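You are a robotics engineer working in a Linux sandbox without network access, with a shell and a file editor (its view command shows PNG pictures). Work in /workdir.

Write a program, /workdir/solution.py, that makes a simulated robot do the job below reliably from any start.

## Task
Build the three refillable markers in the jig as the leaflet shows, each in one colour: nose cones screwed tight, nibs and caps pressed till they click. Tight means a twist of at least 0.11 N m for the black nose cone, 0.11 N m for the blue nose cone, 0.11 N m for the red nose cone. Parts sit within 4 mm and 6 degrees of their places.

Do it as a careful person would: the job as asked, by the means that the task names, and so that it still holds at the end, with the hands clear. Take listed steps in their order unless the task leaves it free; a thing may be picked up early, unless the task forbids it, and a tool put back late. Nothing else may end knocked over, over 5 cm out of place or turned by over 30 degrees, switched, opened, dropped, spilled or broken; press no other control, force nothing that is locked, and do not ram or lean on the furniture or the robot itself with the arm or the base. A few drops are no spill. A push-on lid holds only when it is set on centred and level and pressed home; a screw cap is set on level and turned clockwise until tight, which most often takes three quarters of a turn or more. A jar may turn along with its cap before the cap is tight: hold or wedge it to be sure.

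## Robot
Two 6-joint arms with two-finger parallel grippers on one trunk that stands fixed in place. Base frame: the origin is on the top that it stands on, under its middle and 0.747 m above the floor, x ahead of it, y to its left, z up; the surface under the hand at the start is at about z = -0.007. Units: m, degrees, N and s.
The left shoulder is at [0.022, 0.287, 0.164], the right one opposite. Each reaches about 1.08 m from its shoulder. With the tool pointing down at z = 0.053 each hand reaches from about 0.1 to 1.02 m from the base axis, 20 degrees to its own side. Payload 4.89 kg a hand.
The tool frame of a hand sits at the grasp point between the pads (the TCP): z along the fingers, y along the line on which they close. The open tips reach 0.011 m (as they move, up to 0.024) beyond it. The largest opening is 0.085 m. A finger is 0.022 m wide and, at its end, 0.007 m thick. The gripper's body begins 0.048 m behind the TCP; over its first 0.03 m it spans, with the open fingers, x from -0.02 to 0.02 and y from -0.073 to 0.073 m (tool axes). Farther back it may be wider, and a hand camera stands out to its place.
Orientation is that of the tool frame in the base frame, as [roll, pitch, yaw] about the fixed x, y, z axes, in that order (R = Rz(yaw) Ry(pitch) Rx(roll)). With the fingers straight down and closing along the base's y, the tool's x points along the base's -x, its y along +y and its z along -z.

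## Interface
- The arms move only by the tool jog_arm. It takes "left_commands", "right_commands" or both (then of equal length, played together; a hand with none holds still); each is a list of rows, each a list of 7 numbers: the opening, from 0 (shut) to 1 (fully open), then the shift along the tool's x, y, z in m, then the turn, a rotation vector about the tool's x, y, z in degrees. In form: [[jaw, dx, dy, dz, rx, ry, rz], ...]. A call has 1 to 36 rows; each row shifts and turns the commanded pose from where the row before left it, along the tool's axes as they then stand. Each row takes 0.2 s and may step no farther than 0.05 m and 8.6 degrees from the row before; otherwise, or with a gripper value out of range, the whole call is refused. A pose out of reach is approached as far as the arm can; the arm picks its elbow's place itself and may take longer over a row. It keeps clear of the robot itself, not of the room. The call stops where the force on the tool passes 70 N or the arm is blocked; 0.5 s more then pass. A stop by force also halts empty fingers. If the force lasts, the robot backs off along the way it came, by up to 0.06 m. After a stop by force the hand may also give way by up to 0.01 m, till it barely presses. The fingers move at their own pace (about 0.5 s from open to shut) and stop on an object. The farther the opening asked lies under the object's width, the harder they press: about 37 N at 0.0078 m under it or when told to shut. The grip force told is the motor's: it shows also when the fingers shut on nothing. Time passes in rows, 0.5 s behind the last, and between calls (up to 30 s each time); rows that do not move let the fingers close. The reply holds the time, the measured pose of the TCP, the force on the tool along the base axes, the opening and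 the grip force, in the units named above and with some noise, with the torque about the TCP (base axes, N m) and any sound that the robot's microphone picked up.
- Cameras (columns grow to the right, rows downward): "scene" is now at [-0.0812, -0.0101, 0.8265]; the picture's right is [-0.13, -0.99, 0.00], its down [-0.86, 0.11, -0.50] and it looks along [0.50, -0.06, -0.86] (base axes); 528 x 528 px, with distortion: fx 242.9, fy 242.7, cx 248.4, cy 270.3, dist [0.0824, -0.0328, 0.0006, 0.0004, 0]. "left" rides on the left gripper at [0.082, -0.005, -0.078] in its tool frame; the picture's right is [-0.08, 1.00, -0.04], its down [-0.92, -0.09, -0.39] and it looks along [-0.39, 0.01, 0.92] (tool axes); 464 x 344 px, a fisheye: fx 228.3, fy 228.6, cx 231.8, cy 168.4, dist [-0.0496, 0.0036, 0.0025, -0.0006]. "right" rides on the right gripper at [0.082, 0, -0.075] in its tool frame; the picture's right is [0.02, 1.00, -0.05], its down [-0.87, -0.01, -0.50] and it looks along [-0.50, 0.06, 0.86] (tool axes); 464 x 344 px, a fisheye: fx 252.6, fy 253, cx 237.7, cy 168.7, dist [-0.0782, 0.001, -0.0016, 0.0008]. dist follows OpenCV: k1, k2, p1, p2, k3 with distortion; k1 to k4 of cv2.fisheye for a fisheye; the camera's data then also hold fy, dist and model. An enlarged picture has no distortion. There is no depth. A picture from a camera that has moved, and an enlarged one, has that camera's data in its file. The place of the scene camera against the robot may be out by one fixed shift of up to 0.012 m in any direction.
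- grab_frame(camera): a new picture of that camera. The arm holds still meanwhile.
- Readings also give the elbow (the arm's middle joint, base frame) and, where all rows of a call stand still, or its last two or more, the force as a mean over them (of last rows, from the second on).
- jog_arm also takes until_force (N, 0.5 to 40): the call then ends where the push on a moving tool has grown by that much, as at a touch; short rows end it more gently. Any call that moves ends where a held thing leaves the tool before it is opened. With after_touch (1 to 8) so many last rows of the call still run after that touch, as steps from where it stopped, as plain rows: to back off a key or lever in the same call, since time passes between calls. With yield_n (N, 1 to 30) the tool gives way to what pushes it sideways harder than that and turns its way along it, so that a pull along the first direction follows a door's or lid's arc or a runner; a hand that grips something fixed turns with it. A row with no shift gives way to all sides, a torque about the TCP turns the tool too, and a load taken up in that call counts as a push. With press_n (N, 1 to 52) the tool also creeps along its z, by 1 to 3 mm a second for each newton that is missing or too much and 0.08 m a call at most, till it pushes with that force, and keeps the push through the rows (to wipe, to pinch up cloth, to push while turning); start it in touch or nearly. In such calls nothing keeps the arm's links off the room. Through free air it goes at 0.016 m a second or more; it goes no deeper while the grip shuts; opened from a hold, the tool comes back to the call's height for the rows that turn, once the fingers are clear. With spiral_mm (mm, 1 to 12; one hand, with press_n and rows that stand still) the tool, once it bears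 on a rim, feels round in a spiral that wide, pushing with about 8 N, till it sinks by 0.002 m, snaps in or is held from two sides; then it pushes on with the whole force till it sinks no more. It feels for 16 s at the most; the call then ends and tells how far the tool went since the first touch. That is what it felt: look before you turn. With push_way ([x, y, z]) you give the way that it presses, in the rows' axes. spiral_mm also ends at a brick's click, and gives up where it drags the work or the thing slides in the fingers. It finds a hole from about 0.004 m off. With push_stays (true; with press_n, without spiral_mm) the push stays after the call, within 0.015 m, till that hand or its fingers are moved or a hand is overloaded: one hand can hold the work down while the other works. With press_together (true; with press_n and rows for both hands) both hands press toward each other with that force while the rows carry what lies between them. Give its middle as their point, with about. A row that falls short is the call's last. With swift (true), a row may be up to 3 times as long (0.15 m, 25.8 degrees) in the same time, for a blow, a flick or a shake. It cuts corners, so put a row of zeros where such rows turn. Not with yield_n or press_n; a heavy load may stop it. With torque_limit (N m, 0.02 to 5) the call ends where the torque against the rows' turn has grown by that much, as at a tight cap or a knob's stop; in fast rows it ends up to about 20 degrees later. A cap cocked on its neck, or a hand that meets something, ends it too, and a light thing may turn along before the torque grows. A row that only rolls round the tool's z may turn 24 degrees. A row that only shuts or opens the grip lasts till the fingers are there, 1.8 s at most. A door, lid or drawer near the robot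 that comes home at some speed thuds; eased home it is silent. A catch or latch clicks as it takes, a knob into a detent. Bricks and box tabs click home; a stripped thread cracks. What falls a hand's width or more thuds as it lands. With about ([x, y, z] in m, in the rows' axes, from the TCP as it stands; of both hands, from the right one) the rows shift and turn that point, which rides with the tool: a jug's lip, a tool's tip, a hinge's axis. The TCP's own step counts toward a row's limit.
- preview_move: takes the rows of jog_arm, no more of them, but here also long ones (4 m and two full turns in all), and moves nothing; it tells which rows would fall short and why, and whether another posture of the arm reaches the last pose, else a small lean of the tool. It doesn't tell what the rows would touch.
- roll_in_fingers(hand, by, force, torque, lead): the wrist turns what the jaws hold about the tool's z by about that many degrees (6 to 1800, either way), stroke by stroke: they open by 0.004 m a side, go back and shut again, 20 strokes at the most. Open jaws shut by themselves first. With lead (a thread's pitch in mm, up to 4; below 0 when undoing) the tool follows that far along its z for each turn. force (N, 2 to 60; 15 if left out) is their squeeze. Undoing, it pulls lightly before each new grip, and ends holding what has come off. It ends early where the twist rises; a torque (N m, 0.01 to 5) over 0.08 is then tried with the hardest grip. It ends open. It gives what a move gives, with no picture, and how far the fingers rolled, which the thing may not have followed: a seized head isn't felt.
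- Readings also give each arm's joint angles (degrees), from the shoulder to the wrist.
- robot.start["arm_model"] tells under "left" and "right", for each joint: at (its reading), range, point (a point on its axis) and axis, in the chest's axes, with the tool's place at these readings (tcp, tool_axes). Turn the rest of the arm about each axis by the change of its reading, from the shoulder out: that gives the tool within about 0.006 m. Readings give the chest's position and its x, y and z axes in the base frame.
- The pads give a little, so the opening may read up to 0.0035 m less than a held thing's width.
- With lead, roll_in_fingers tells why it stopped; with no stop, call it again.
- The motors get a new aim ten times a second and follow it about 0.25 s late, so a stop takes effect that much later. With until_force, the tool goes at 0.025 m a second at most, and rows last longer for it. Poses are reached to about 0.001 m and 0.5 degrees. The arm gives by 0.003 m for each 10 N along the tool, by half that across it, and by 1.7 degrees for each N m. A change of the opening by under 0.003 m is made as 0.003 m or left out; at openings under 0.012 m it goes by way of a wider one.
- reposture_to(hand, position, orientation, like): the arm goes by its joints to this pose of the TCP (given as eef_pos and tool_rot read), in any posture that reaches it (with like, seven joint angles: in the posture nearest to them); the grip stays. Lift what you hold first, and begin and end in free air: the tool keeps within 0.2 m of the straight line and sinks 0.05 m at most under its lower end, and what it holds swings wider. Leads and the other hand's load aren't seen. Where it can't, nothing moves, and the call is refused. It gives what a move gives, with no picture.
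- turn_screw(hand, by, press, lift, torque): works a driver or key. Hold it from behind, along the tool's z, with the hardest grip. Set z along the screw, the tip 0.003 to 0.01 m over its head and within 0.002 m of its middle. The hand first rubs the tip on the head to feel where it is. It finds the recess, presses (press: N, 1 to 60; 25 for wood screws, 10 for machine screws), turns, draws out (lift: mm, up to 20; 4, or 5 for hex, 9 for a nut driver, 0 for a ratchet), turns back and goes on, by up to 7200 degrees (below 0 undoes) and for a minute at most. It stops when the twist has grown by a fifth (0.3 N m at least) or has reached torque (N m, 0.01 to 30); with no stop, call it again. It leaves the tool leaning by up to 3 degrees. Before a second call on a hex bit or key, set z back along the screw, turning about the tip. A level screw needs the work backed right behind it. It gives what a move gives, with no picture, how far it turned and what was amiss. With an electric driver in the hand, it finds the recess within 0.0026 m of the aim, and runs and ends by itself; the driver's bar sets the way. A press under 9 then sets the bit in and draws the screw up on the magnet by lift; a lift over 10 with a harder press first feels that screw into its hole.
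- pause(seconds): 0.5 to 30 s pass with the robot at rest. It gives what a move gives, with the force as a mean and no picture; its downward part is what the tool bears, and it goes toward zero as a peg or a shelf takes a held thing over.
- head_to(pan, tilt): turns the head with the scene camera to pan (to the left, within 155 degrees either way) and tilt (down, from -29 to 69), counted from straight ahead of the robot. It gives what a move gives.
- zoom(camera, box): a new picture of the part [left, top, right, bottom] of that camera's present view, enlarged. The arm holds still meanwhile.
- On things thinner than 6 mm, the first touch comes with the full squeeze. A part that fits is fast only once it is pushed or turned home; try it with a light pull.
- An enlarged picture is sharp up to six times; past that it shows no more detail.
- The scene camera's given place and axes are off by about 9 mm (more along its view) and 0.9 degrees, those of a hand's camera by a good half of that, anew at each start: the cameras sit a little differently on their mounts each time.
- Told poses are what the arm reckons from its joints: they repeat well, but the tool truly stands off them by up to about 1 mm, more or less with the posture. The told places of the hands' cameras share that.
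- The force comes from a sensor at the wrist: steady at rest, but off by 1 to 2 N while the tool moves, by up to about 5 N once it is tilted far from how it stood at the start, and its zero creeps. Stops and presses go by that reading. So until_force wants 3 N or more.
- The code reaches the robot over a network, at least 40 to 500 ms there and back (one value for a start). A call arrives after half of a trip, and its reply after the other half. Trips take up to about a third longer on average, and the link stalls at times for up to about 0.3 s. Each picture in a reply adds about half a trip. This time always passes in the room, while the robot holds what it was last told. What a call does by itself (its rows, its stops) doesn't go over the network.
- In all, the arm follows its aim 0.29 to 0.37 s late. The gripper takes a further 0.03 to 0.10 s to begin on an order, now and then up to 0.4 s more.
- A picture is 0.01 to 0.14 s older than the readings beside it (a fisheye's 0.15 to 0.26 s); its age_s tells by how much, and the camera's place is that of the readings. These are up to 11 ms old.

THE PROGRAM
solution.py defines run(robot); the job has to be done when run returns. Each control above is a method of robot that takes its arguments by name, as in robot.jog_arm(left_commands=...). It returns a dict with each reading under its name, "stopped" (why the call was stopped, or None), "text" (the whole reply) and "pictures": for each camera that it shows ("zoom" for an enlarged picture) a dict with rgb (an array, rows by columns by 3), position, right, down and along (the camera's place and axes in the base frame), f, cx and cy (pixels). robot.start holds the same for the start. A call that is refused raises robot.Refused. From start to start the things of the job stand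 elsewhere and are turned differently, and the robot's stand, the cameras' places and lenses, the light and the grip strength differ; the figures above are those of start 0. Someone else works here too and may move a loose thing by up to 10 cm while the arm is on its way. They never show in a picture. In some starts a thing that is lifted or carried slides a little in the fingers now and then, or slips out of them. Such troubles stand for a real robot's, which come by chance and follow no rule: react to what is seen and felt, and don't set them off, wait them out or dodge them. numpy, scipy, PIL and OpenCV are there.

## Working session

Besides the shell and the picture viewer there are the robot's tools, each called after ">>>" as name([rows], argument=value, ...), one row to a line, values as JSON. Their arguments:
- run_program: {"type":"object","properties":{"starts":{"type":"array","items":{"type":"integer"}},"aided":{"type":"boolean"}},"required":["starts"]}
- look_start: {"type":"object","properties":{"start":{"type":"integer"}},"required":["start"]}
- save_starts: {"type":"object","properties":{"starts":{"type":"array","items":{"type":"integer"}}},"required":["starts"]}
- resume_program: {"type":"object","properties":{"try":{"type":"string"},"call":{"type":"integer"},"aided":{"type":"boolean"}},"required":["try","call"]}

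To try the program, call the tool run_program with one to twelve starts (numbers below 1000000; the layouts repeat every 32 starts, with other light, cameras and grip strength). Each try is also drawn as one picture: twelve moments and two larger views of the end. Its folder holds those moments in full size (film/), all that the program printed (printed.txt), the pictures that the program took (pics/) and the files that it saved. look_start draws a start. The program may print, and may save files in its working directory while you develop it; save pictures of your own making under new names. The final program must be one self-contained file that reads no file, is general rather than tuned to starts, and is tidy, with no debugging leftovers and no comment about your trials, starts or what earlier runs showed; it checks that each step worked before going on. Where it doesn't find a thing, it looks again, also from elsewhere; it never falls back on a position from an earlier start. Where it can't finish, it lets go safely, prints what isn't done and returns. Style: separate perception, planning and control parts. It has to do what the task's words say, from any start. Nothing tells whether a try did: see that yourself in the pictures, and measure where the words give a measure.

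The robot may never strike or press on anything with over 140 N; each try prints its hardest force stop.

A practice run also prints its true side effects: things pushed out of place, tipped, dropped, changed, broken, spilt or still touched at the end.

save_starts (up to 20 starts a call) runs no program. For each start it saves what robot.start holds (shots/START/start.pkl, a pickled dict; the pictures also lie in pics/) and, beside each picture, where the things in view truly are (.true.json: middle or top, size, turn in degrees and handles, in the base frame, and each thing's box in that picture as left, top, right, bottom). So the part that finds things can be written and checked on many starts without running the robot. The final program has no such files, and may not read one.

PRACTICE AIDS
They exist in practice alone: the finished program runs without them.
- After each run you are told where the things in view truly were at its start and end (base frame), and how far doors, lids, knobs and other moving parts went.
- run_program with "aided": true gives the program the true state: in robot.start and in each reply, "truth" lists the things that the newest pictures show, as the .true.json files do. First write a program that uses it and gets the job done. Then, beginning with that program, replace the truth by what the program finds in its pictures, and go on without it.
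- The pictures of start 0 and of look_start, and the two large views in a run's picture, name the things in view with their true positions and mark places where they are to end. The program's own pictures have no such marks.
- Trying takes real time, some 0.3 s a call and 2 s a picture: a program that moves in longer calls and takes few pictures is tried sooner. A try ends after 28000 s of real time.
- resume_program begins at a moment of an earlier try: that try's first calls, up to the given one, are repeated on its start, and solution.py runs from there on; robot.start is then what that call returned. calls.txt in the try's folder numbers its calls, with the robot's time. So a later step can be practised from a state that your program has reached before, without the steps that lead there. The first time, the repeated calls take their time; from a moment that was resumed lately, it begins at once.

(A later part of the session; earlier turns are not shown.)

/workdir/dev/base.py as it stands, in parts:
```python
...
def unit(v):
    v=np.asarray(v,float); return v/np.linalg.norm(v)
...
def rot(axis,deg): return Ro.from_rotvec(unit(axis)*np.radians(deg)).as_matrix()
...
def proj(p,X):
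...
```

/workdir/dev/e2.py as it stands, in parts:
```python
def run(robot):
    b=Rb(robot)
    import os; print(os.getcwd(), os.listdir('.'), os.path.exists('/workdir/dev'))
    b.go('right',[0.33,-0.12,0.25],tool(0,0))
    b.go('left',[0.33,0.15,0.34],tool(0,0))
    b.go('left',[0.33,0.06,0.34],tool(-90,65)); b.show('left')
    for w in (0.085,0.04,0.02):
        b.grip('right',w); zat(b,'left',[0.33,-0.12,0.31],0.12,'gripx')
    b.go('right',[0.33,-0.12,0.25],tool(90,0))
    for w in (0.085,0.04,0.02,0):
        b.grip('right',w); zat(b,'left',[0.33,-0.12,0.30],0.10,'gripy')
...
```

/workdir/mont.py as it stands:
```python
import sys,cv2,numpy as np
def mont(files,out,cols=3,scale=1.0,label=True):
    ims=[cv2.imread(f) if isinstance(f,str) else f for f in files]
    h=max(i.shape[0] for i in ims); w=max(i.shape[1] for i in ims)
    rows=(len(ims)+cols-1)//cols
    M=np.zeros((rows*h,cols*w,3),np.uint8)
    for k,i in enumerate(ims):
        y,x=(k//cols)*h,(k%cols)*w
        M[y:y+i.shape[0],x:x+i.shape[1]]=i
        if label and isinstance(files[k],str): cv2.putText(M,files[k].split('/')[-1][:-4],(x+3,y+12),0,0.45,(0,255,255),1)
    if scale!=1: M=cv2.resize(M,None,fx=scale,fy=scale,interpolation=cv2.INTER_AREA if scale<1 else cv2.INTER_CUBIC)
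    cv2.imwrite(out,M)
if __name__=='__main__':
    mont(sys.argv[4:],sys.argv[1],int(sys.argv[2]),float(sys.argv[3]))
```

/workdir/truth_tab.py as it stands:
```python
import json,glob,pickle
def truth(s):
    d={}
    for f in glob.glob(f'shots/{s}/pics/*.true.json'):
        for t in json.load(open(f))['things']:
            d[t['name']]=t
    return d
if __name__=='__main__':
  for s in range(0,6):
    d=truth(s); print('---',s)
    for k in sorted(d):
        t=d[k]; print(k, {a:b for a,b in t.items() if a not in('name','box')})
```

>>> run_program(starts=[0], aided=true)

```text
start 0: the program ran to its end; ended at 140 s after 76 calls; force stops 0; side effects: none; picture: runs/005_start0/film.png
truly, at the start (base frame, m): black barrel middle [0.204, 0.18, 0.021], turned 101.0 degrees; black ink cartridge middle [0.361, 0.148, 0.057], turned -127.0 degrees; blue barrel middle [0.192, 0.24, 0.021], turned 101.0 degrees; blue ink cartridge middle [0.349, 0.209, 0.057], turned 94.0 degrees; red barrel middle [0.216, 0.119, 0.021], turned 101.0 degrees; red ink cartridge middle [0.337, 0.269, 0.057], turned -143.0 degrees; black nose cone middle [0.238, -0.262, 0.016], turned -108.0 degrees; black felt nib middle [0.431, 0.001, 0.006], turned 74.0 degrees; black broad cap middle [0.467, -0.322, 0.015], turned 8.0 degrees; blue nose cone middle [0.317, -0.244, 0.016], turned 50.0 degrees; blue felt nib middle [0.368, -0.418, -0.002], turned 21.0 degrees; blue broad cap middle [0.33, -0.308, 0.015], turned -4.0 degrees; red nose cone middle [0.414, -0.236, 0.016], turned -148.0 degrees; red felt nib middle [0.568, -0.339, -0.002], turned -17.0 degrees; red broad cap middle [0.508, -0.166, 0.015], turned 46.0 degrees; refillable marker leaflet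 middle [0.552, 0.256, 0.126], turned -80.0 degrees
truly, at the end (base frame, m): black barrel middle [0.204, 0.18, 0.021], turned 101.0 degrees; black ink cartridge middle [0.361, 0.148, 0.057], turned -127.0 degrees; blue barrel middle [0.192, 0.24, 0.021], turned 101.0 degrees; blue ink cartridge middle [0.349, 0.209, 0.057], turned 94.0 degrees; red barrel middle [0.216, 0.119, 0.021], turned 101.0 degrees; red ink cartridge middle [0.337, 0.269, 0.057], turned -143.0 degrees; black nose cone middle [0.238, -0.262, 0.016], turned -108.0 degrees; black felt nib middle [0.431, 0.001, 0.006], turned 74.0 degrees; black broad cap middle [0.467, -0.322, 0.015], turned 8.0 degrees; blue nose cone middle [0.317, -0.244, 0.016], turned 50.0 degrees; blue felt nib middle [0.368, -0.418, -0.002], turned 21.0 degrees; blue broad cap middle [0.33, -0.308, 0.015], turned -4.0 degrees; red nose cone middle [0.414, -0.236, 0.016], turned -148.0 degrees; red felt nib middle [0.568, -0.339, -0.002], turned -17.0 degrees; red broad cap middle [0.508, -0.166, 0.015], turned 46.0 degrees; marker parts board middle [0.331, -0.043, 0.014], turned -79.0 degrees
/workdir/runs/005_start0 ['.link', 'solution.py', 'printed.txt', 'pics'] True
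 t 8.3 [0.3307, 0.0601, 0.3406] [-179.7, 65.2, 90.4] F [0.3, 1.0, 0.6] M [0.08, 0.05, -0.01] w 0.0853 0.1 ["left joints allow a turn about the tool's z of: [90.0, -260.0]"]
 t 45.0 [0.2207, -0.1506, 0.2002] [179.4, 50.0, -45.5] F [-1.3, -0.2, -0.9] M [0.14, -0.08, -0.09] w 0.0853 0.1 ["right joints allow a turn about the tool's z of: [320.0, -30.0]"]
 t 47.8 [0.2989, 0.0009, 0.1994] [179.7, 50.1, 0.0] F [-1.0, -0.9, -0.8] M [0.11, -0.04, -0.1] w 0.0853 0.0 ["right joints allow a turn about the tool's z of: [330.0, -10.0]"]
 t 133.6 [0.2145, 0.1491, 0.1114] [-178.9, -24.1, -85.6] F [0.1, -1.0, 0.3] M [0.13, -0.01, 0.01] w 0.0853 0.0 ['right hand out of reach, approached as far as the arm can: row 13 (row 13: the arm would meet the other arm; short by 0.016 m and 5.0 degrees)', "right joints allow a turn about the tool's z of: [20.0, 0.0]"]
 t 136.3 [0.2207, 0.09, 0.1137] [-179.7, 20.1, -80.0] F [0.2, 0.0, -0.9] M [0.06, 0.02, 0.01] w 0.0853 0.2 ["right joints allow a turn about the tool's z of: [220.0, -120.0]"]
 t 139.6 [0.1915, 0.1039, 0.1137] [-179.8, 19.8, -149.7] F [0.6, -0.3, -0.4] M [0.07, 0.05, 0.02] w 0.0853 0.0 ["right joints allow a turn about the tool's z of: [140.0, -210.0]"]
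```

```bash
cd /workdir && cat > dev/ortho.py <<'E'
import sys; sys.path.insert(0,'/workdir'); sys.path.insert(0,'/workdir/dev')
from base import *
import cv2
from mont import mont
def ortho(p,O,ex,ey,xr,yr,res,grid=0.01,gamma=0.7):
    xs=np.arange(xr[0],xr[1],res); ys=np.arange(yr[0],yr[1],res)
    X=np.asarray(O)+xs[None,:,None]*np.asarray(ex)+ys[:,None,None]*np.asarray(ey)
    u=proj(p,X).astype(np.float32)
    im=cv2.remap(p['rgb'][:,:,::-1].copy(),u[...,0],u[...,1],cv2.INTER_CUBIC)
    im=(255*(im/255.)**gamma).astype(np.uint8)
    if grid:
        ov=im.copy()
        for g in np.arange(np.ceil(xr[0]/grid),xr[1]/grid):
            c=int(round((g*grid-xr[0])/res)); cv2.line(ov,(c,0),(c,len(ys)),(0,255,255) if g%5==0 else (0,160,0),1)
            if g%5==0: cv2.putText(im,'%d'%round(g*grid*1000),(c+2,10),0,0.4,(0,255,255));cv2.putText(ov,'%d'%round(g*grid*1000),(c+2,10),0,0.4,(0,255,255))
        for g in np.arange(np.ceil(yr[0]/grid),yr[1]/grid):
            c=int(round((g*grid-yr[0])/res)); cv2.line(ov,(0,c),(len(xs),c),(0,255,255) if g%5==0 else (0,160,0),1)
            if g%5==0: cv2.putText(im,'%d'%round(g*grid*1000),(2,c-2),0,0.4,(0,255,255));cv2.putText(ov,'%d'%round(g*grid*1000),(2,c-2),0,0.4,(0,255,255))
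        im=cv2.addWeighted(im,0.7,ov,0.3,0)
    return im
E
python3 - <<'E'
import sys; sys.path.insert(0,'dev')
from ortho import *
L=pickle.load(open('runs/005_start0/log.pkl','rb'))
seen={}
for l in L:
    for t in l['truth']: seen[t['name']]=t
for k,v in seen.items():
    if k.split()[0] not in('red','blue','black'): print(v)
ims=[]
for l in L:
    T=l['R']
    if l['tag']=='gripx': ims.append(ortho(l['pic'],T[:3,3],T[:3,0],T[:3,2],(-0.12,0.12),(-0.17,0.04),0.0005))
    if l['tag'].startswith('gripy'): ims.append(ortho(l['pic'],T[:3,3],T[:3,1],T[:3,2],(-0.12,0.12),(-0.17,0.04),0.0005))
mont(ims,'v/a.png',4)
mont([l['pic']['rgb'][:,:,::-1] for l in L if not l['tag'].startswith('grip')],'v/b.png',6,0.72)
E
```

```text
{'name': 'marker jig', 'centre': [0.35, -0.039, 0.022], 'size': [0.219, 0.067, 0.04], 'yaw': -79.0, 'tilt': 0, 'foot_top_z': [0.002, 0.042]}
{'name': 'duster', 'centre': [0.442, -0.571, 0.012], 'corners': [[0.357, -0.633, 0.017], [0.478, -0.684, -0.003], [0.548, -0.537, -0.004], [0.461, -0.469, -0.001]], 'top_z': 0.059, 'own_corners': [[0.369, -0.632, -0.004], [0.348, -0.533, -0.004], [0.529, -0.496, -0.004], [0.478, -0.684, -0.003]], 'lies_open': 0.3}
{'name': 'marker parts board', 'centre': [0.331, -0.043, 0.014], 'size': [0.725, 0.305, 0.041], 'yaw': -79.0, 'tilt': 0, 'foot_top_z': [-0.007, 0.034]}
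```

View /workdir/v/a.png

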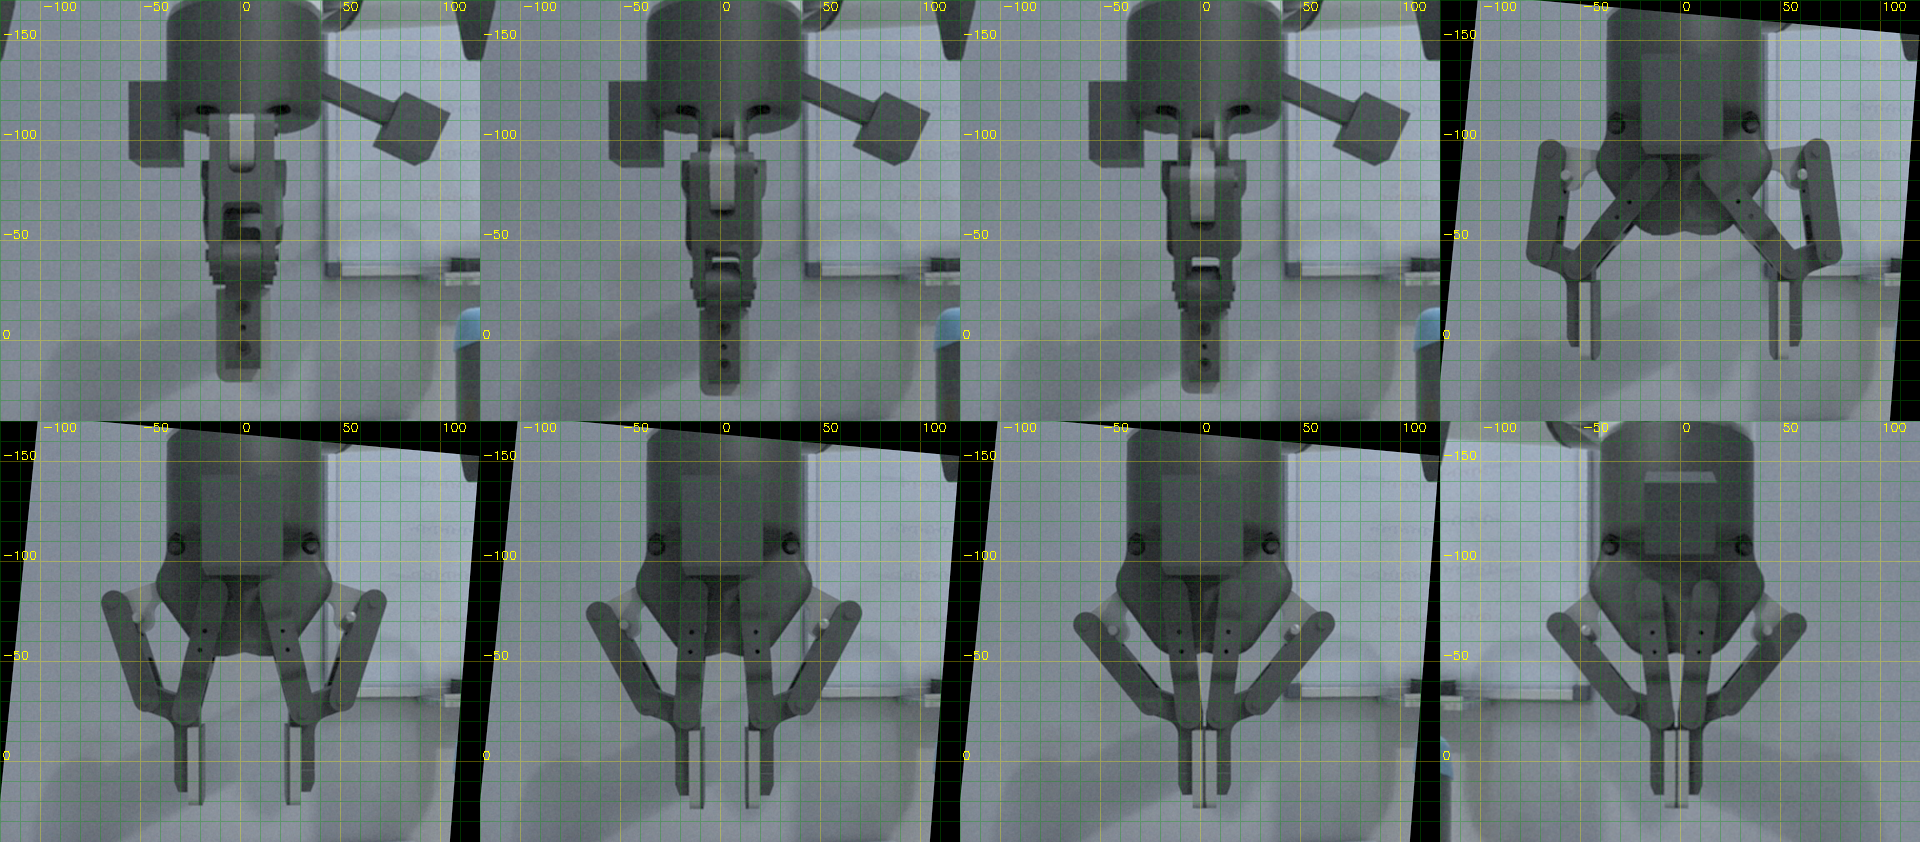

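View /workdir/v/b.png

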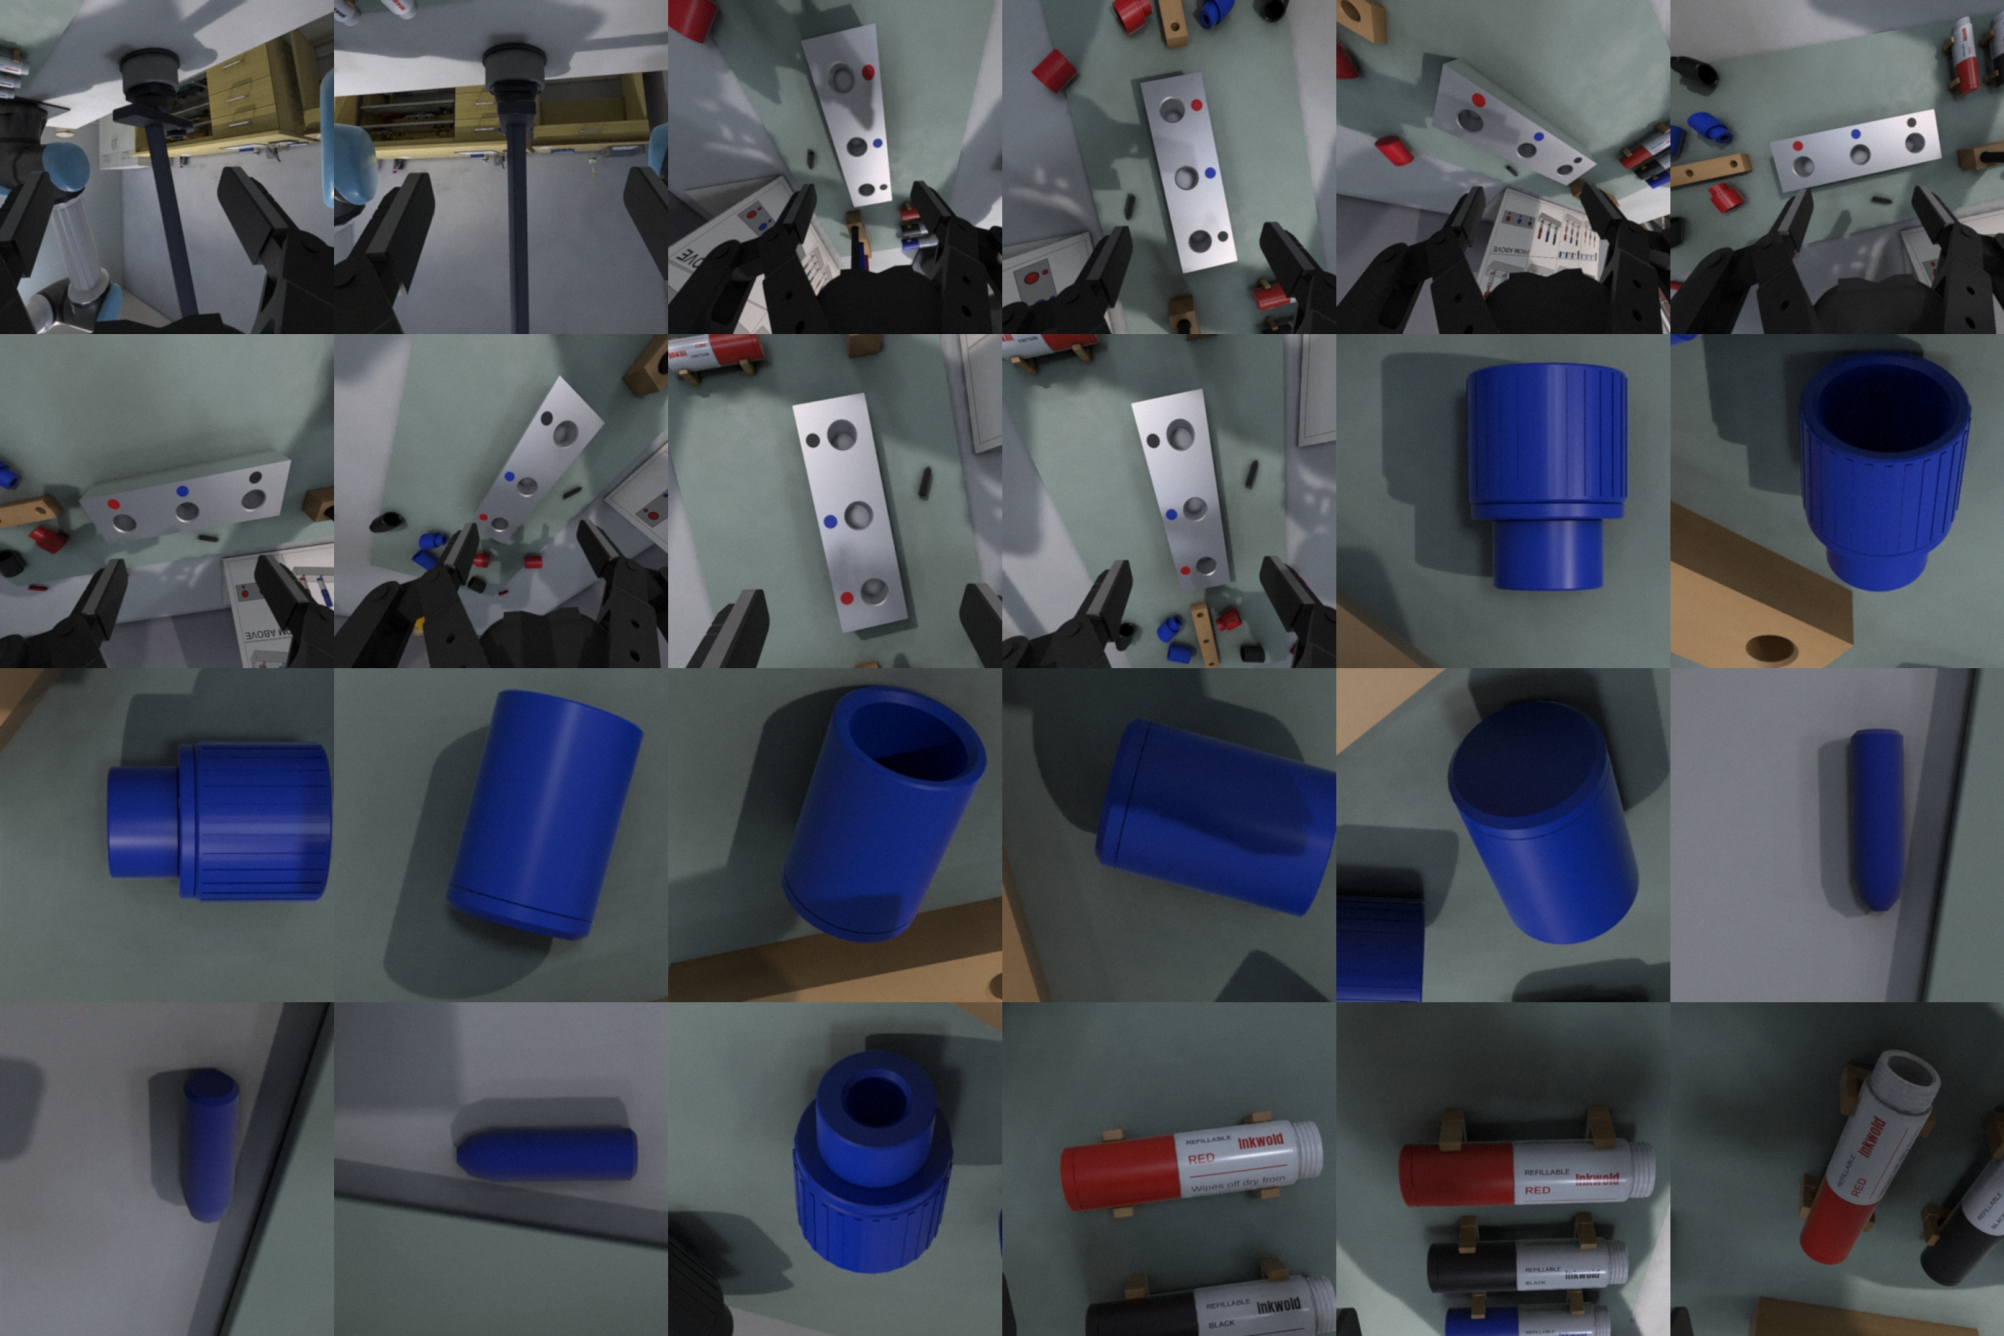

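```bash
cd /workdir && cat > dev/cal0.py <<'E'
from ortho import *
from scipy.optimize import least_squares
from scipy import ndimage as ndi
L=pickle.load(open('/workdir/runs/005_start0/log.pkl','rb'))
J=np.array([0.35,-0.039,0.042]); ex=rot([0,0,1],11)@[1,0,0]; ey=np.cross([0,0,1],ex)
V=[l for l in L if l['tag']=='jig']
def fix(l,c):
    p=dict(l['pic']); R=l['R'][:3,:3]; D=R@Ro.from_rotvec(c[3:6]).as_matrix()@R.T
    p['position']=p['position']+R@c[:3]
    for k in('right','down','along'): p[k]=D@p[k]
    if len(c)>6: p['f']=p['f']*(1+c[6])
    return p
def dot(p,X):
    X=np.array(X)
    for it in range(3):
        res=0.0002;h=0.016 if it==0 else 0.009
        im=ortho(p,X,ex,ey,(-h,h),(-h,h),res,0,1).astype(float); g=im[...,1]
        if it==0:
            s=ndi.uniform_filter(g,45); i,j=np.unravel_index(np.argmin(s),s.shape)
        else:
            n=g.shape[0]; yy,xx=np.mgrid[:n,:n]; r=np.hypot(xx*res-h,yy*res-h)
            ring=(r>0.0078)&(r<0.009); A=np.stack([xx,yy,np.ones_like(xx)],-1)
            bg=A@np.linalg.lstsq(A[ring],g[ring],rcond=None)[0]; fg=np.median(g[r<0.004])
            w=np.clip(((bg-g)/(bg-fg)-0.2)/0.6,0,1)*(r<0.009); i,j=ndi.center_of_mass(w); rad=np.sqrt(w.sum()/np.pi)*res
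        X=X+(j*res-h)*ex+(i*res-h)*ey
    return X,rad
obs=[]
for l in V:
    for k in range(3):
        X,rad=dot(l['pic'],J+ey*(k-1)*0.076-ex*0.017); obs.append((l,k,proj(l['pic'],X)))
        if __name__=='__main__': print(k,X,round(rad,4))
def res(x,n):
    c=x[:n];P=x[n:].reshape(3,3); o=[]
    for l,k,u in obs:
        p=fix(l,c); o.append((proj(p,P[k])-u)/p['f']*((P[k]-p['position'])@p['along'])*1000)
    return np.concatenate(o)
for n in (7,6):
    x0=np.r_[np.zeros(n),np.concatenate([J+ey*(k-1)*0.076-ex*0.017 for k in range(3)])]
    r=least_squares(res,x0,args=(n,),loss='soft_l1',f_scale=0.3); C=r.x[:n]; P=r.x[n:].reshape(3,3)
    if __name__=='__main__': print(C,P,np.round(r.fun,2),np.std(r.fun),np.sqrt(np.diag(np.linalg.inv(r.jac.T@r.jac)))*np.std(r.fun)*1000)
E
cd dev; python3 cal0.py
```

```text
0 [ 0.3358 -0.1242  0.042 ] 0.0064
1 [ 0.3422 -0.0465  0.042 ] 0.0074
2 [0.3271 0.031  0.042 ] 0.0079
0 [ 0.3363 -0.124   0.042 ] 0.0064
1 [ 0.3203 -0.0475  0.042 ] 0.0065
2 [0.3262 0.0314 0.042 ] 0.0074
0 [ 0.3344 -0.1183  0.042 ] 0.0065
1 [ 0.34   -0.0346  0.042 ] 0.0076
2 [0.3034 0.0318 0.042 ] 0.0061
0 [ 0.3393 -0.1142  0.042 ] 0.0064
1 [ 0.3447 -0.0248  0.042 ] 0.0064
2 [0.3304 0.0404 0.042 ] 0.0066
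0 [ 0.3388 -0.1132  0.042 ] 0.0064
1 [ 0.3415 -0.0309  0.042 ] 0.0065
2 [0.3071 0.038  0.042 ] 0.0064
0 [ 0.3454 -0.1134  0.042 ] 0.0061
1 [ 0.3296 -0.0366  0.042 ] 0.0065
2 [0.3139 0.0394 0.042 ] 0.0064
0 [ 0.3495 -0.1176  0.042 ] 0.0065
1 [ 0.3336 -0.0413  0.042 ] 0.0065
2 [0.3178 0.0347 0.042 ] 0.0065
0 [ 0.3497 -0.1174  0.042 ] 0.0063
1 [ 0.3339 -0.0408  0.042 ] 0.0065
2 [0.3182 0.0356 0.042 ] 0.0065
[  0.1568   0.0027  -0.3905  -0.1161   0.1375   0.3686 403.969 ] [[ 0.349  -0.0399  0.0425]
 [ 0.3492 -0.0393  0.0428]
 [ 0.3493 -0.0387  0.0425]] [ 0.03  0.02  0.21 -0.13  0.16 -0.18  0.07 -0.16  0.02 -0.12  0.17 -0.1  -1.1   0.68 -1.19  0.53 -1.34  0.52  0.03  0.19 -0.08  0.06  0.    0.09  0.79 -0.27  0.81 -0.29  0.74 -0.28 -0.09  0.04  0.06
  0.08 -0.03  0.18 -0.1   0.31 -0.07  0.14 -0.04  0.07 -0.15 -0.19 -0.08 -0.28 -0.03 -0.26] 0.41164929393769095 [    42.1406      4.1842    106.9939     81.6644      7.8282    152.6893 466016.208       0.4406      0.7668      0.9124      0.2821      0.2447      0.841       0.2529      0.757       0.9283]
[-0.0556 -0.0027  0.1171  0.0378  0.0303 -0.1996] [[ 0.3521 -0.0612  0.0425]
 [ 0.3451 -0.0402  0.0466]
 [ 0.3347 -0.0139  0.0305]] [  0.25  -3.94   4.41   1.84   4.67   0.47  -2.44   8.23  -4.38   2.69  -0.02  -0.36  -1.11   0.02   0.73  -0.12   0.09  -1.27  -0.52   0.2   -2.2   -4.26   0.36  -3.17   5.27   0.45  -2.44   0.01
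  -2.78   0.27  -1.35   0.22   0.05   1.96   3.35  -4.35  -4.77 -13.8    0.04  -0.03   3.58  13.15  -1.93  -4.41   0.65  -0.03   3.5   -0.08] 3.845223147934823 [ 22.8337   7.1691  57.0584 200.7909 129.7791 395.8171  13.417   26.9866   9.7654   8.5527   4.9324  16.7037  22.0126  20.6457  18.0829]
```

```bash
cd /workdir/dev && python3 - <<'E'
s=open('cal0.py').read()
s=s.replace("h=0.016 if it==0","h=0.022 if it==0").replace("s=ndi.uniform_filter(g,45); i,j=np.unravel_index(np.argmin(s),s.shape)","yy,xx=np.mgrid[-45:46,-45:46]; s=cv2.matchTemplate(g.astype(np.float32),(np.hypot(xx,yy)>32).astype(np.float32),cv2.TM_CCOEFF_NORMED); i,j=np.array(np.unravel_index(np.argmax(s),s.shape))+45").replace("ex*0.017","ex*0.021")
open('cal0.py','w').write(s)
E
python3 cal0.py
```

```text
0 [ 0.3358 -0.1242  0.042 ] 0.0064
1 [ 0.3202 -0.0483  0.042 ] 0.0064
2 [0.3046 0.028  0.042 ] 0.0062
0 [ 0.3363 -0.124   0.042 ] 0.0064
1 [ 0.3203 -0.0475  0.042 ] 0.0065
2 [0.3043 0.0292 0.042 ] 0.0064
0 [ 0.3344 -0.1183  0.042 ] 0.0065
1 [ 0.3189 -0.043   0.042 ] 0.0064
2 [0.3034 0.0318 0.042 ] 0.0061
0 [ 0.3393 -0.1142  0.042 ] 0.0064
1 [ 0.3233 -0.037   0.042 ] 0.0065
2 [0.3074 0.0396 0.042 ] 0.0064
0 [ 0.3388 -0.1132  0.042 ] 0.0064
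1 [ 0.3229 -0.0372  0.042 ] 0.0065
2 [0.3071 0.038  0.042 ] 0.0064
0 [ 0.3454 -0.1134  0.042 ] 0.0061
1 [ 0.3296 -0.0366  0.042 ] 0.0065
2 [0.3139 0.0394 0.042 ] 0.0064
0 [ 0.3495 -0.1176  0.042 ] 0.0065
1 [ 0.3336 -0.0413  0.042 ] 0.0065
2 [0.3178 0.0347 0.042 ] 0.0065
0 [ 0.3497 -0.1174  0.042 ] 0.0063
1 [ 0.3339 -0.0408  0.042 ] 0.0065
2 [0.3182 0.0356 0.042 ] 0.0065
[-0.0066 -0.0079  0.0038 -0.0123  0.008   0.0132  0.0091] [[ 0.342  -0.1177  0.0414]
 [ 0.3278 -0.0437  0.0416]
 [ 0.3137  0.0304  0.0414]] [-0.02 -0.13  0.   -0.08  0.07  0.1   0.08  0.14  0.12 -0.1   0.17 -0.1   0.18  0.13  0.11  0.24  0.02  0.19  0.01  0.16 -0.19  0.18 -0.23  0.28 -0.23  0.02 -0.08  0.02 -0.17 -0.06 -0.24 -0.06 -0.08
 -0.25 -0.03 -0.32  0.06 -0.03  0.02 -0.06  0.05 -0.09  0.07 -0.03  0.07 -0.09  0.12 -0.01] 0.1358658760192537 [0.4086 0.2374 0.8718 1.9747 1.4162 4.836  5.1605 0.4022 0.5944 0.2301 0.1897 0.1344 0.219  0.4885 0.5188 0.2317]
[-0.0066 -0.0079  0.0033 -0.0117  0.0079  0.0115] [[ 0.342  -0.1185  0.0416]
 [ 0.3276 -0.0438  0.0416]
 [ 0.3132  0.0311  0.0415]] [ 0.02 -0.2  -0.01 -0.06  0.03  0.04  0.12  0.16  0.13 -0.07  0.18 -0.14  0.11  0.1   0.13  0.23 -0.02  0.28  0.03  0.12 -0.19  0.18 -0.29  0.27 -0.19  0.11 -0.08  0.02 -0.12 -0.03 -0.15 -0.08 -0.08
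 -0.28 -0.03 -0.45  0.06 -0.01  0.04 -0.01  0.03 -0.08  0.05 -0.06  0.07 -0.08  0.05 -0.04] 0.1438774906497488 [0.4322 0.2488 0.8581 2.0087 1.4675 4.9448 0.4223 0.3998 0.2103 0.1297 0.1325 0.2296 0.3939 0.3677 0.2369]
```

```bash
cd /workdir/dev && python3 - <<'E'
from cal0 import *
ims=[]
Pp=[l for l in L if l['tag']=='part']; B=[l for l in L if l['tag']=='barrel']
def o(l,X,yaw,hx,hy,res,grid):
    a=rot([0,0,1],yaw)@[1,0,0]; return ortho(fix(l,C),X,a,-np.cross([0,0,1],a),(-hx,hx),(-hy,hy),res,grid,0.6)
ims=[o(Pp[0],[0.317,-0.244,0.0158],50,0.025,0.02,0.00007,0.002),o(Pp[2],[0.317,-0.244,0.0158],50,0.025,0.02,0.00007,0.002),o(Pp[3],[0.33,-0.308,0.015],-20,0.025,0.02,0.00007,0.002),o(Pp[7],[0.368,-0.418,-0.002],21,0.025,0.02,0.00007,0.002)]
mont(ims,'../v/a.png',2)
ims=[o(B[0],[0.216,0.119,0.021],191,0.055,0.025,0.00007,0.002),o(V[6],[0.35,-0.039,0.0415],101,0.12,0.045,0.00015,0.005)]
mont(ims,'../v/b.png',1)
E
```

```text
(no output)
```

View /workdir/v/a.png

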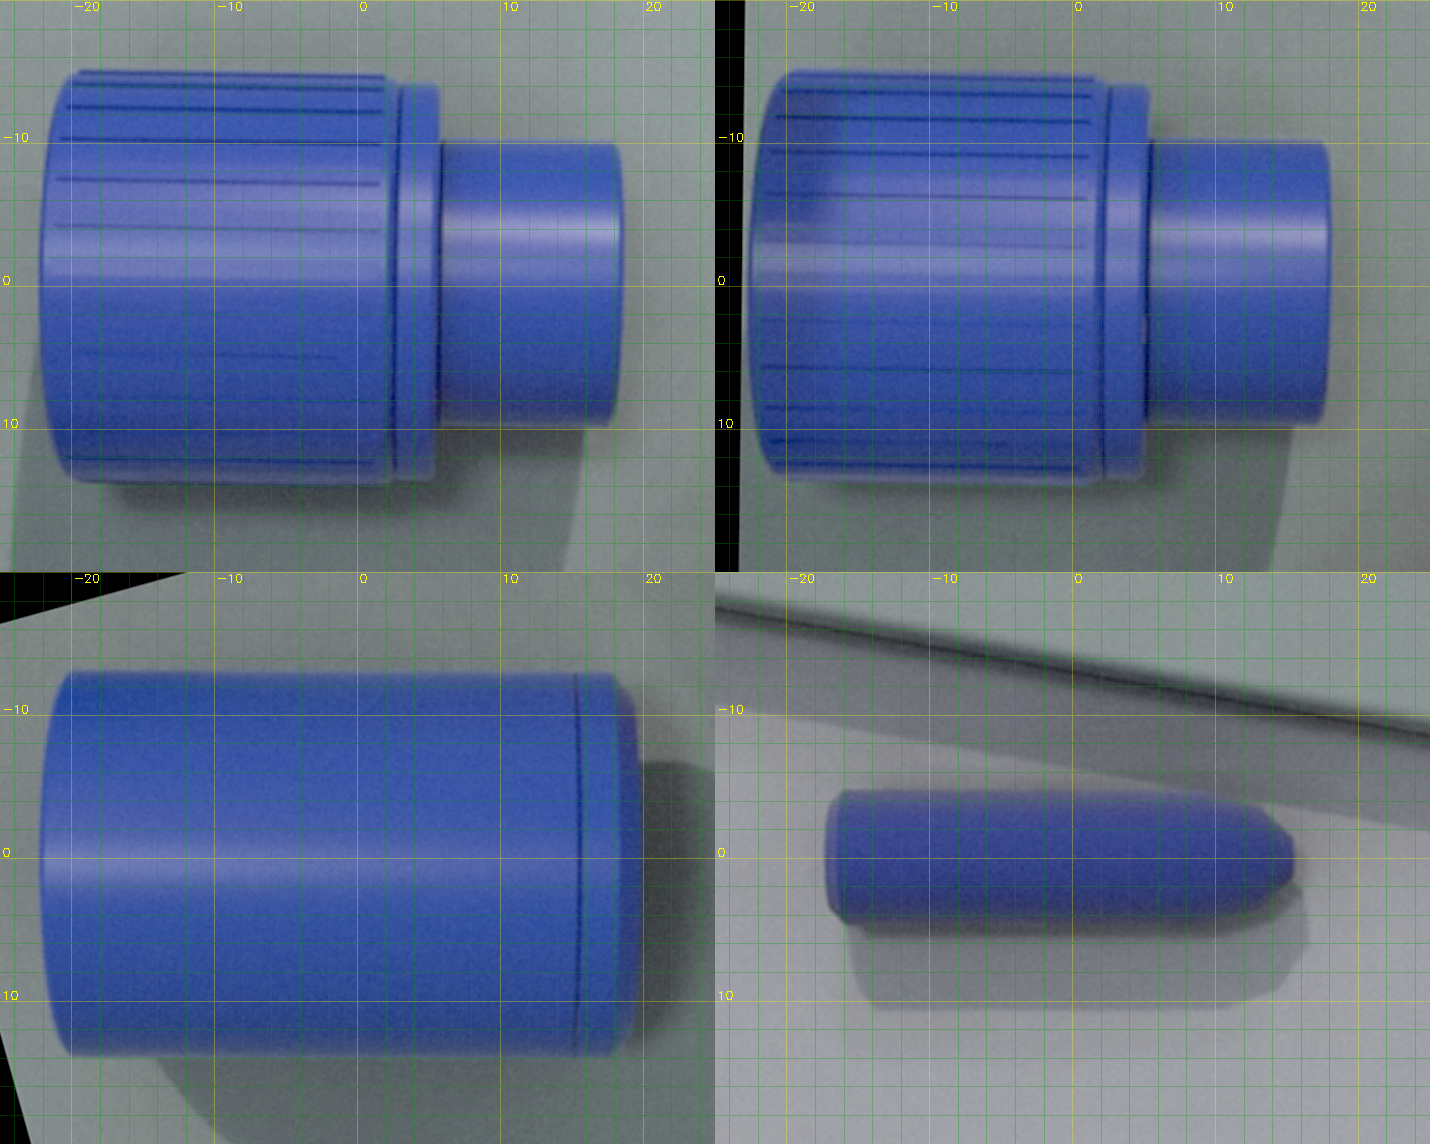

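View /workdir/v/b.png

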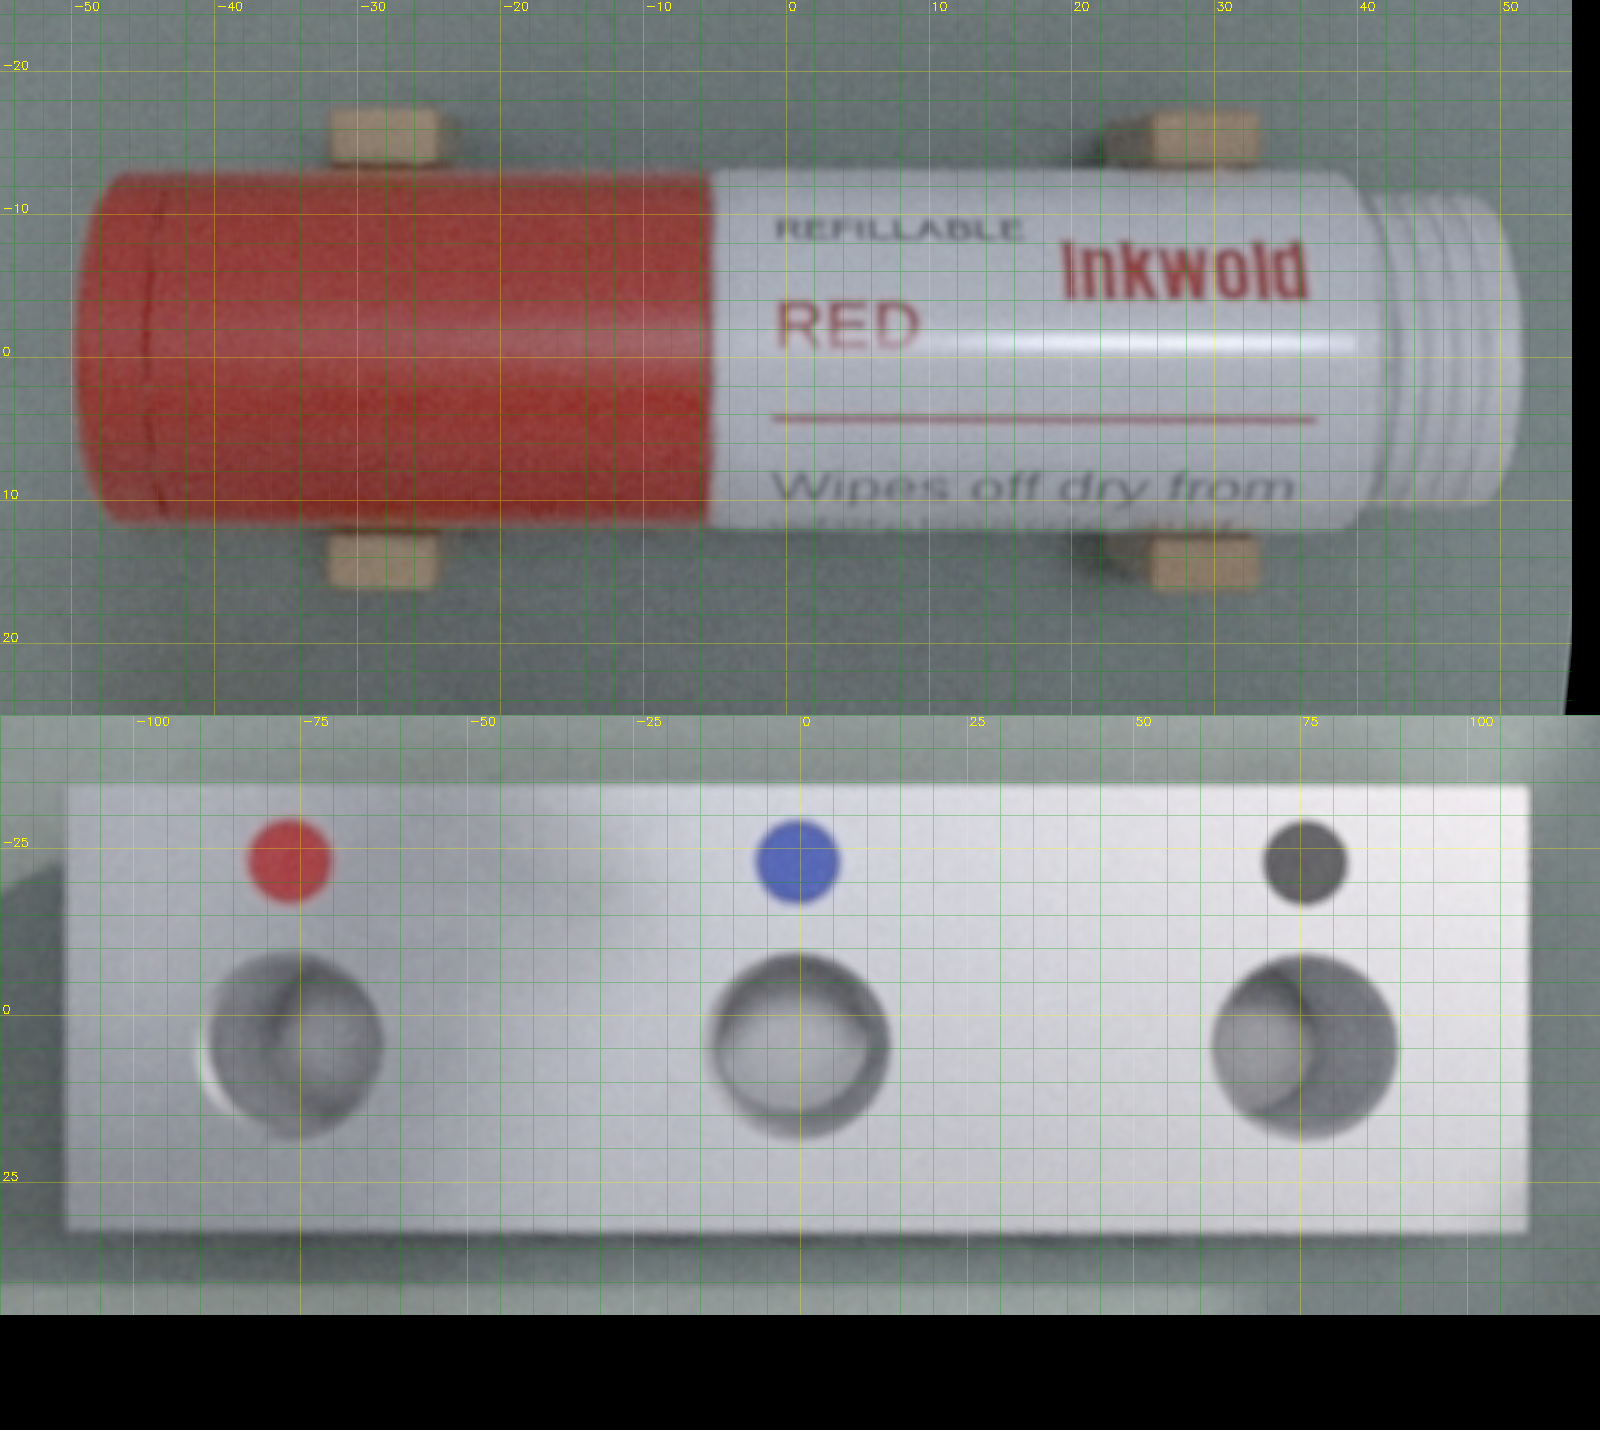

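```bash
cd /workdir/dev && python3 - <<'E'
from cal0 import *
import os; os.chdir('..')
from truth_tab import truth
Pp=[l for l in L if l['tag']=='post']
a=ortho(fix(Pp[0],C),[0,0,0],[1,0,0],[0,0,-1],(-0.2,0.2),(-0.5,0.05),0.0007,0.02,0.5)
b=ortho(fix(Pp[1],C),[-0.0,0,0],[0,1,0],[0,0,-1],(-0.2,0.2),(-0.5,0.05),0.0007,0.02,0.5)
d=pickle.load(open('shots/0/start.pkl','rb'))
c=ortho(d['pictures']['scene'],[0.35,-0.039,-0.007],-ey,-ex,(-0.95,0.95),(-0.6,0.7),0.0017,0.05,0.6)
mont([np.hstack([a,b]),c],'v/a.png',1)
import matplotlib
E
cd /workdir; python3 - <<'E'
import sys; sys.path.insert(0,'dev')
from ortho import *
from truth_tab import truth
im=np.full((900,1500,3),255,np.uint8)
px=lambda u:(int(750-u[1]*1400),int(450-u[0]*1400))
for s in range(32):
    t=truth(s); B=np.array([t[c+' barrel']['centre'] for c in('red','blue','black')]); K=np.array([t[c+' ink cartridge']['centre'] for c in('red','blue','black')])
    d=(K.mean(0)-B.mean(0))[:2]; sc=np.linalg.norm(d)/0.155; ex=unit(d); ey=np.array([-ex[1],ex[0]]); M=np.array([ex,ey])
    if s==0: off=M@(K.mean(0)[:2]-[0.35,-0.039])/sc; print('rack',off,'barrels',M@(B.mean(0)[:2]-[0.35,-0.039])/sc,'board',M@(np.array([0.331,-0.043])-[0.35,-0.039])/sc)
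    J=K.mean(0)[:2]-M.T@off*sc
    lf=t.get('refillable marker leaflet')
    print(s,round(sc,3),J.round(3),round(np.degrees(np.arctan2(ex[1],ex[0])),1),lf and (M@(lf['centre'][:2]-J)).round(3),lf and round(lf['yaw']+90-np.degrees(np.arctan2(ex[1],ex[0])),1), 'duster' in t and (M@(t['duster']['centre'][:2]-J)).round(3), lf and lf['foot_top_z'][0])
    for k,v in t.items():
        if k.split()[-1] in('cone','cap','nib'):
            u=M@(v['centre'][:2]-J)/sc; a=np.radians(v['yaw']); a=M@[np.cos(a),np.sin(a)]; n=np.array([-a[1],a[0]]); r=v['size'][0]/2/sc; l=v['size'][2]/2/sc
            cv2.polylines(im,[np.array([px(u+a*l*i+n*r*j) for i,j in[(1,1),(1,-1),(-1,-1),(-1,1)]])],True,{'cone':(255,0,0),'cap':(0,150,0),'nib':(0,0,255)}[k.split()[-1]]); cv2.putText(im,str(s),px(u),0,0.35,(0,0,0))
    for q in([0,0],[0.06,-0.42],[0.06,0.42]): cv2.circle(im,px(M@(q-J)/sc),3,(0,0,0))
for c,h in[((0,0),(0.035,0.115)),((-0.02,0),(0.16,0.38)),((0.05,0.255),(0.017,0.088)),((-0.105,0.255),(0.05,0.082))]:
    cv2.rectangle(im,px(np.array(c)+h),px(np.array(c)-h),(0,0,0))
cv2.imwrite('v/b.png',im)
E
```

```text
rack [0.0499 0.2548] barrels [-0.1051  0.2548] board [-0.0204 -0.0002]
0 0.954 [ 0.35  -0.039] 11.3 [0.256 0.25 ] -1.3 False -0.007
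1 0.951 [0.377 0.038] 3.9 [0.254 0.214] 0.1 False -0.009
2 0.976 [0.386 0.051] 3.4 [0.26  0.186] 0.6 False -0.004
3 0.983 [ 0.358 -0.018] -1.5 [0.26 0.2 ] -0.5 False -0.004
4 0.927 [ 0.333 -0.009] 11.0 [0.25  0.232] -2.0 False -0.008
5 0.961 [ 0.351 -0.022] -0.4 [0.256 0.211] 2.4 False -0.01
6 0.999 [ 0.308 -0.006] 13.4 [0.258 0.174] 1.6 False -0.008
7 0.94 [0.34  0.043] -3.9 [0.256 0.207] 0.9 False -0.005
8 0.987 [ 0.378 -0.093] -0.6 [0.26  0.199] -0.4 False -0.007
9 0.962 [0.337 0.022] 10.4 [0.263 0.207] -0.4 False -0.008
10 0.985 [ 0.356 -0.092] -5.6 [0.26 0.2 ] -0.4 False -0.005
11 0.944 [ 0.34 -0.07] -3.9 [0.254 0.185] 0.9 False -0.008
12 0.936 [0.349 0.072] -2.5 [0.261 0.2  ] 0.5 False -0.01
13 0.935 [0.309 0.007] 11.4 None None [-0.012 -0.539] None
14 0.963 [ 0.365 -0.074] 7.3 [0.256 0.229] 0.7 False -0.008
15 0.942 [ 0.315 -0.017] 8.5 [0.26  0.195] 0.5 False -0.009
16 0.996 [ 0.375 -0.124] -7.7 [0.26 0.2 ] -0.3 False -0.006
17 0.971 [0.36  0.007] -8.3 [0.262 0.198] 0.3 False -0.002
18 0.931 [0.373 0.005] -7.6 [0.256 0.18 ] -2.4 False -0.004
19 0.966 [ 0.296 -0.002] 11.0 [0.261 0.2  ] -0.0 False -0.009
20 0.983 [ 0.395 -0.032] 1.5 [0.259 0.219] -0.5 False -0.01
21 0.938 [0.369 0.018] -6.8 [0.252 0.199] 1.8 False -0.008
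22 0.965 [ 0.333 -0.013] 7.4 [0.261 0.2  ] -0.4 False -0.003
23 0.956 [0.371 0.009] 2.3 [0.254 0.203] -0.3 False -0.006
24 0.987 [ 0.348 -0.088] 3.4 [0.256 0.205] 0.6 False -0.01
25 0.971 [ 0.321 -0.053] 11.2 [0.25  0.204] -0.2 False -0.002
26 0.985 [0.391 0.034] 5.3 [0.256 0.148] 0.7 False -0.01
27 0.966 [0.322 0.015] -0.5 [0.249 0.212] 0.5 False -0.009
28 0.949 [0.287 0.01 ] -1.4 [0.254 0.197] 0.4 False -0.008
29 0.946 [0.376 0.058] 0.4 [0.248 0.206] -0.4 False -0.008
30 0.973 [ 0.29  -0.027] 5.7 [0.26 0.2 ] 0.3 False -0.001
31 0.974 [0.282 0.002] 9.2 [0.261 0.2  ] -0.2 [-0.013 -0.539] -0.001Traceback (most recent call last):
  File "<stdin>", line 10, in <module>
ModuleNotFoundError: No module named 'matplotlib'
```

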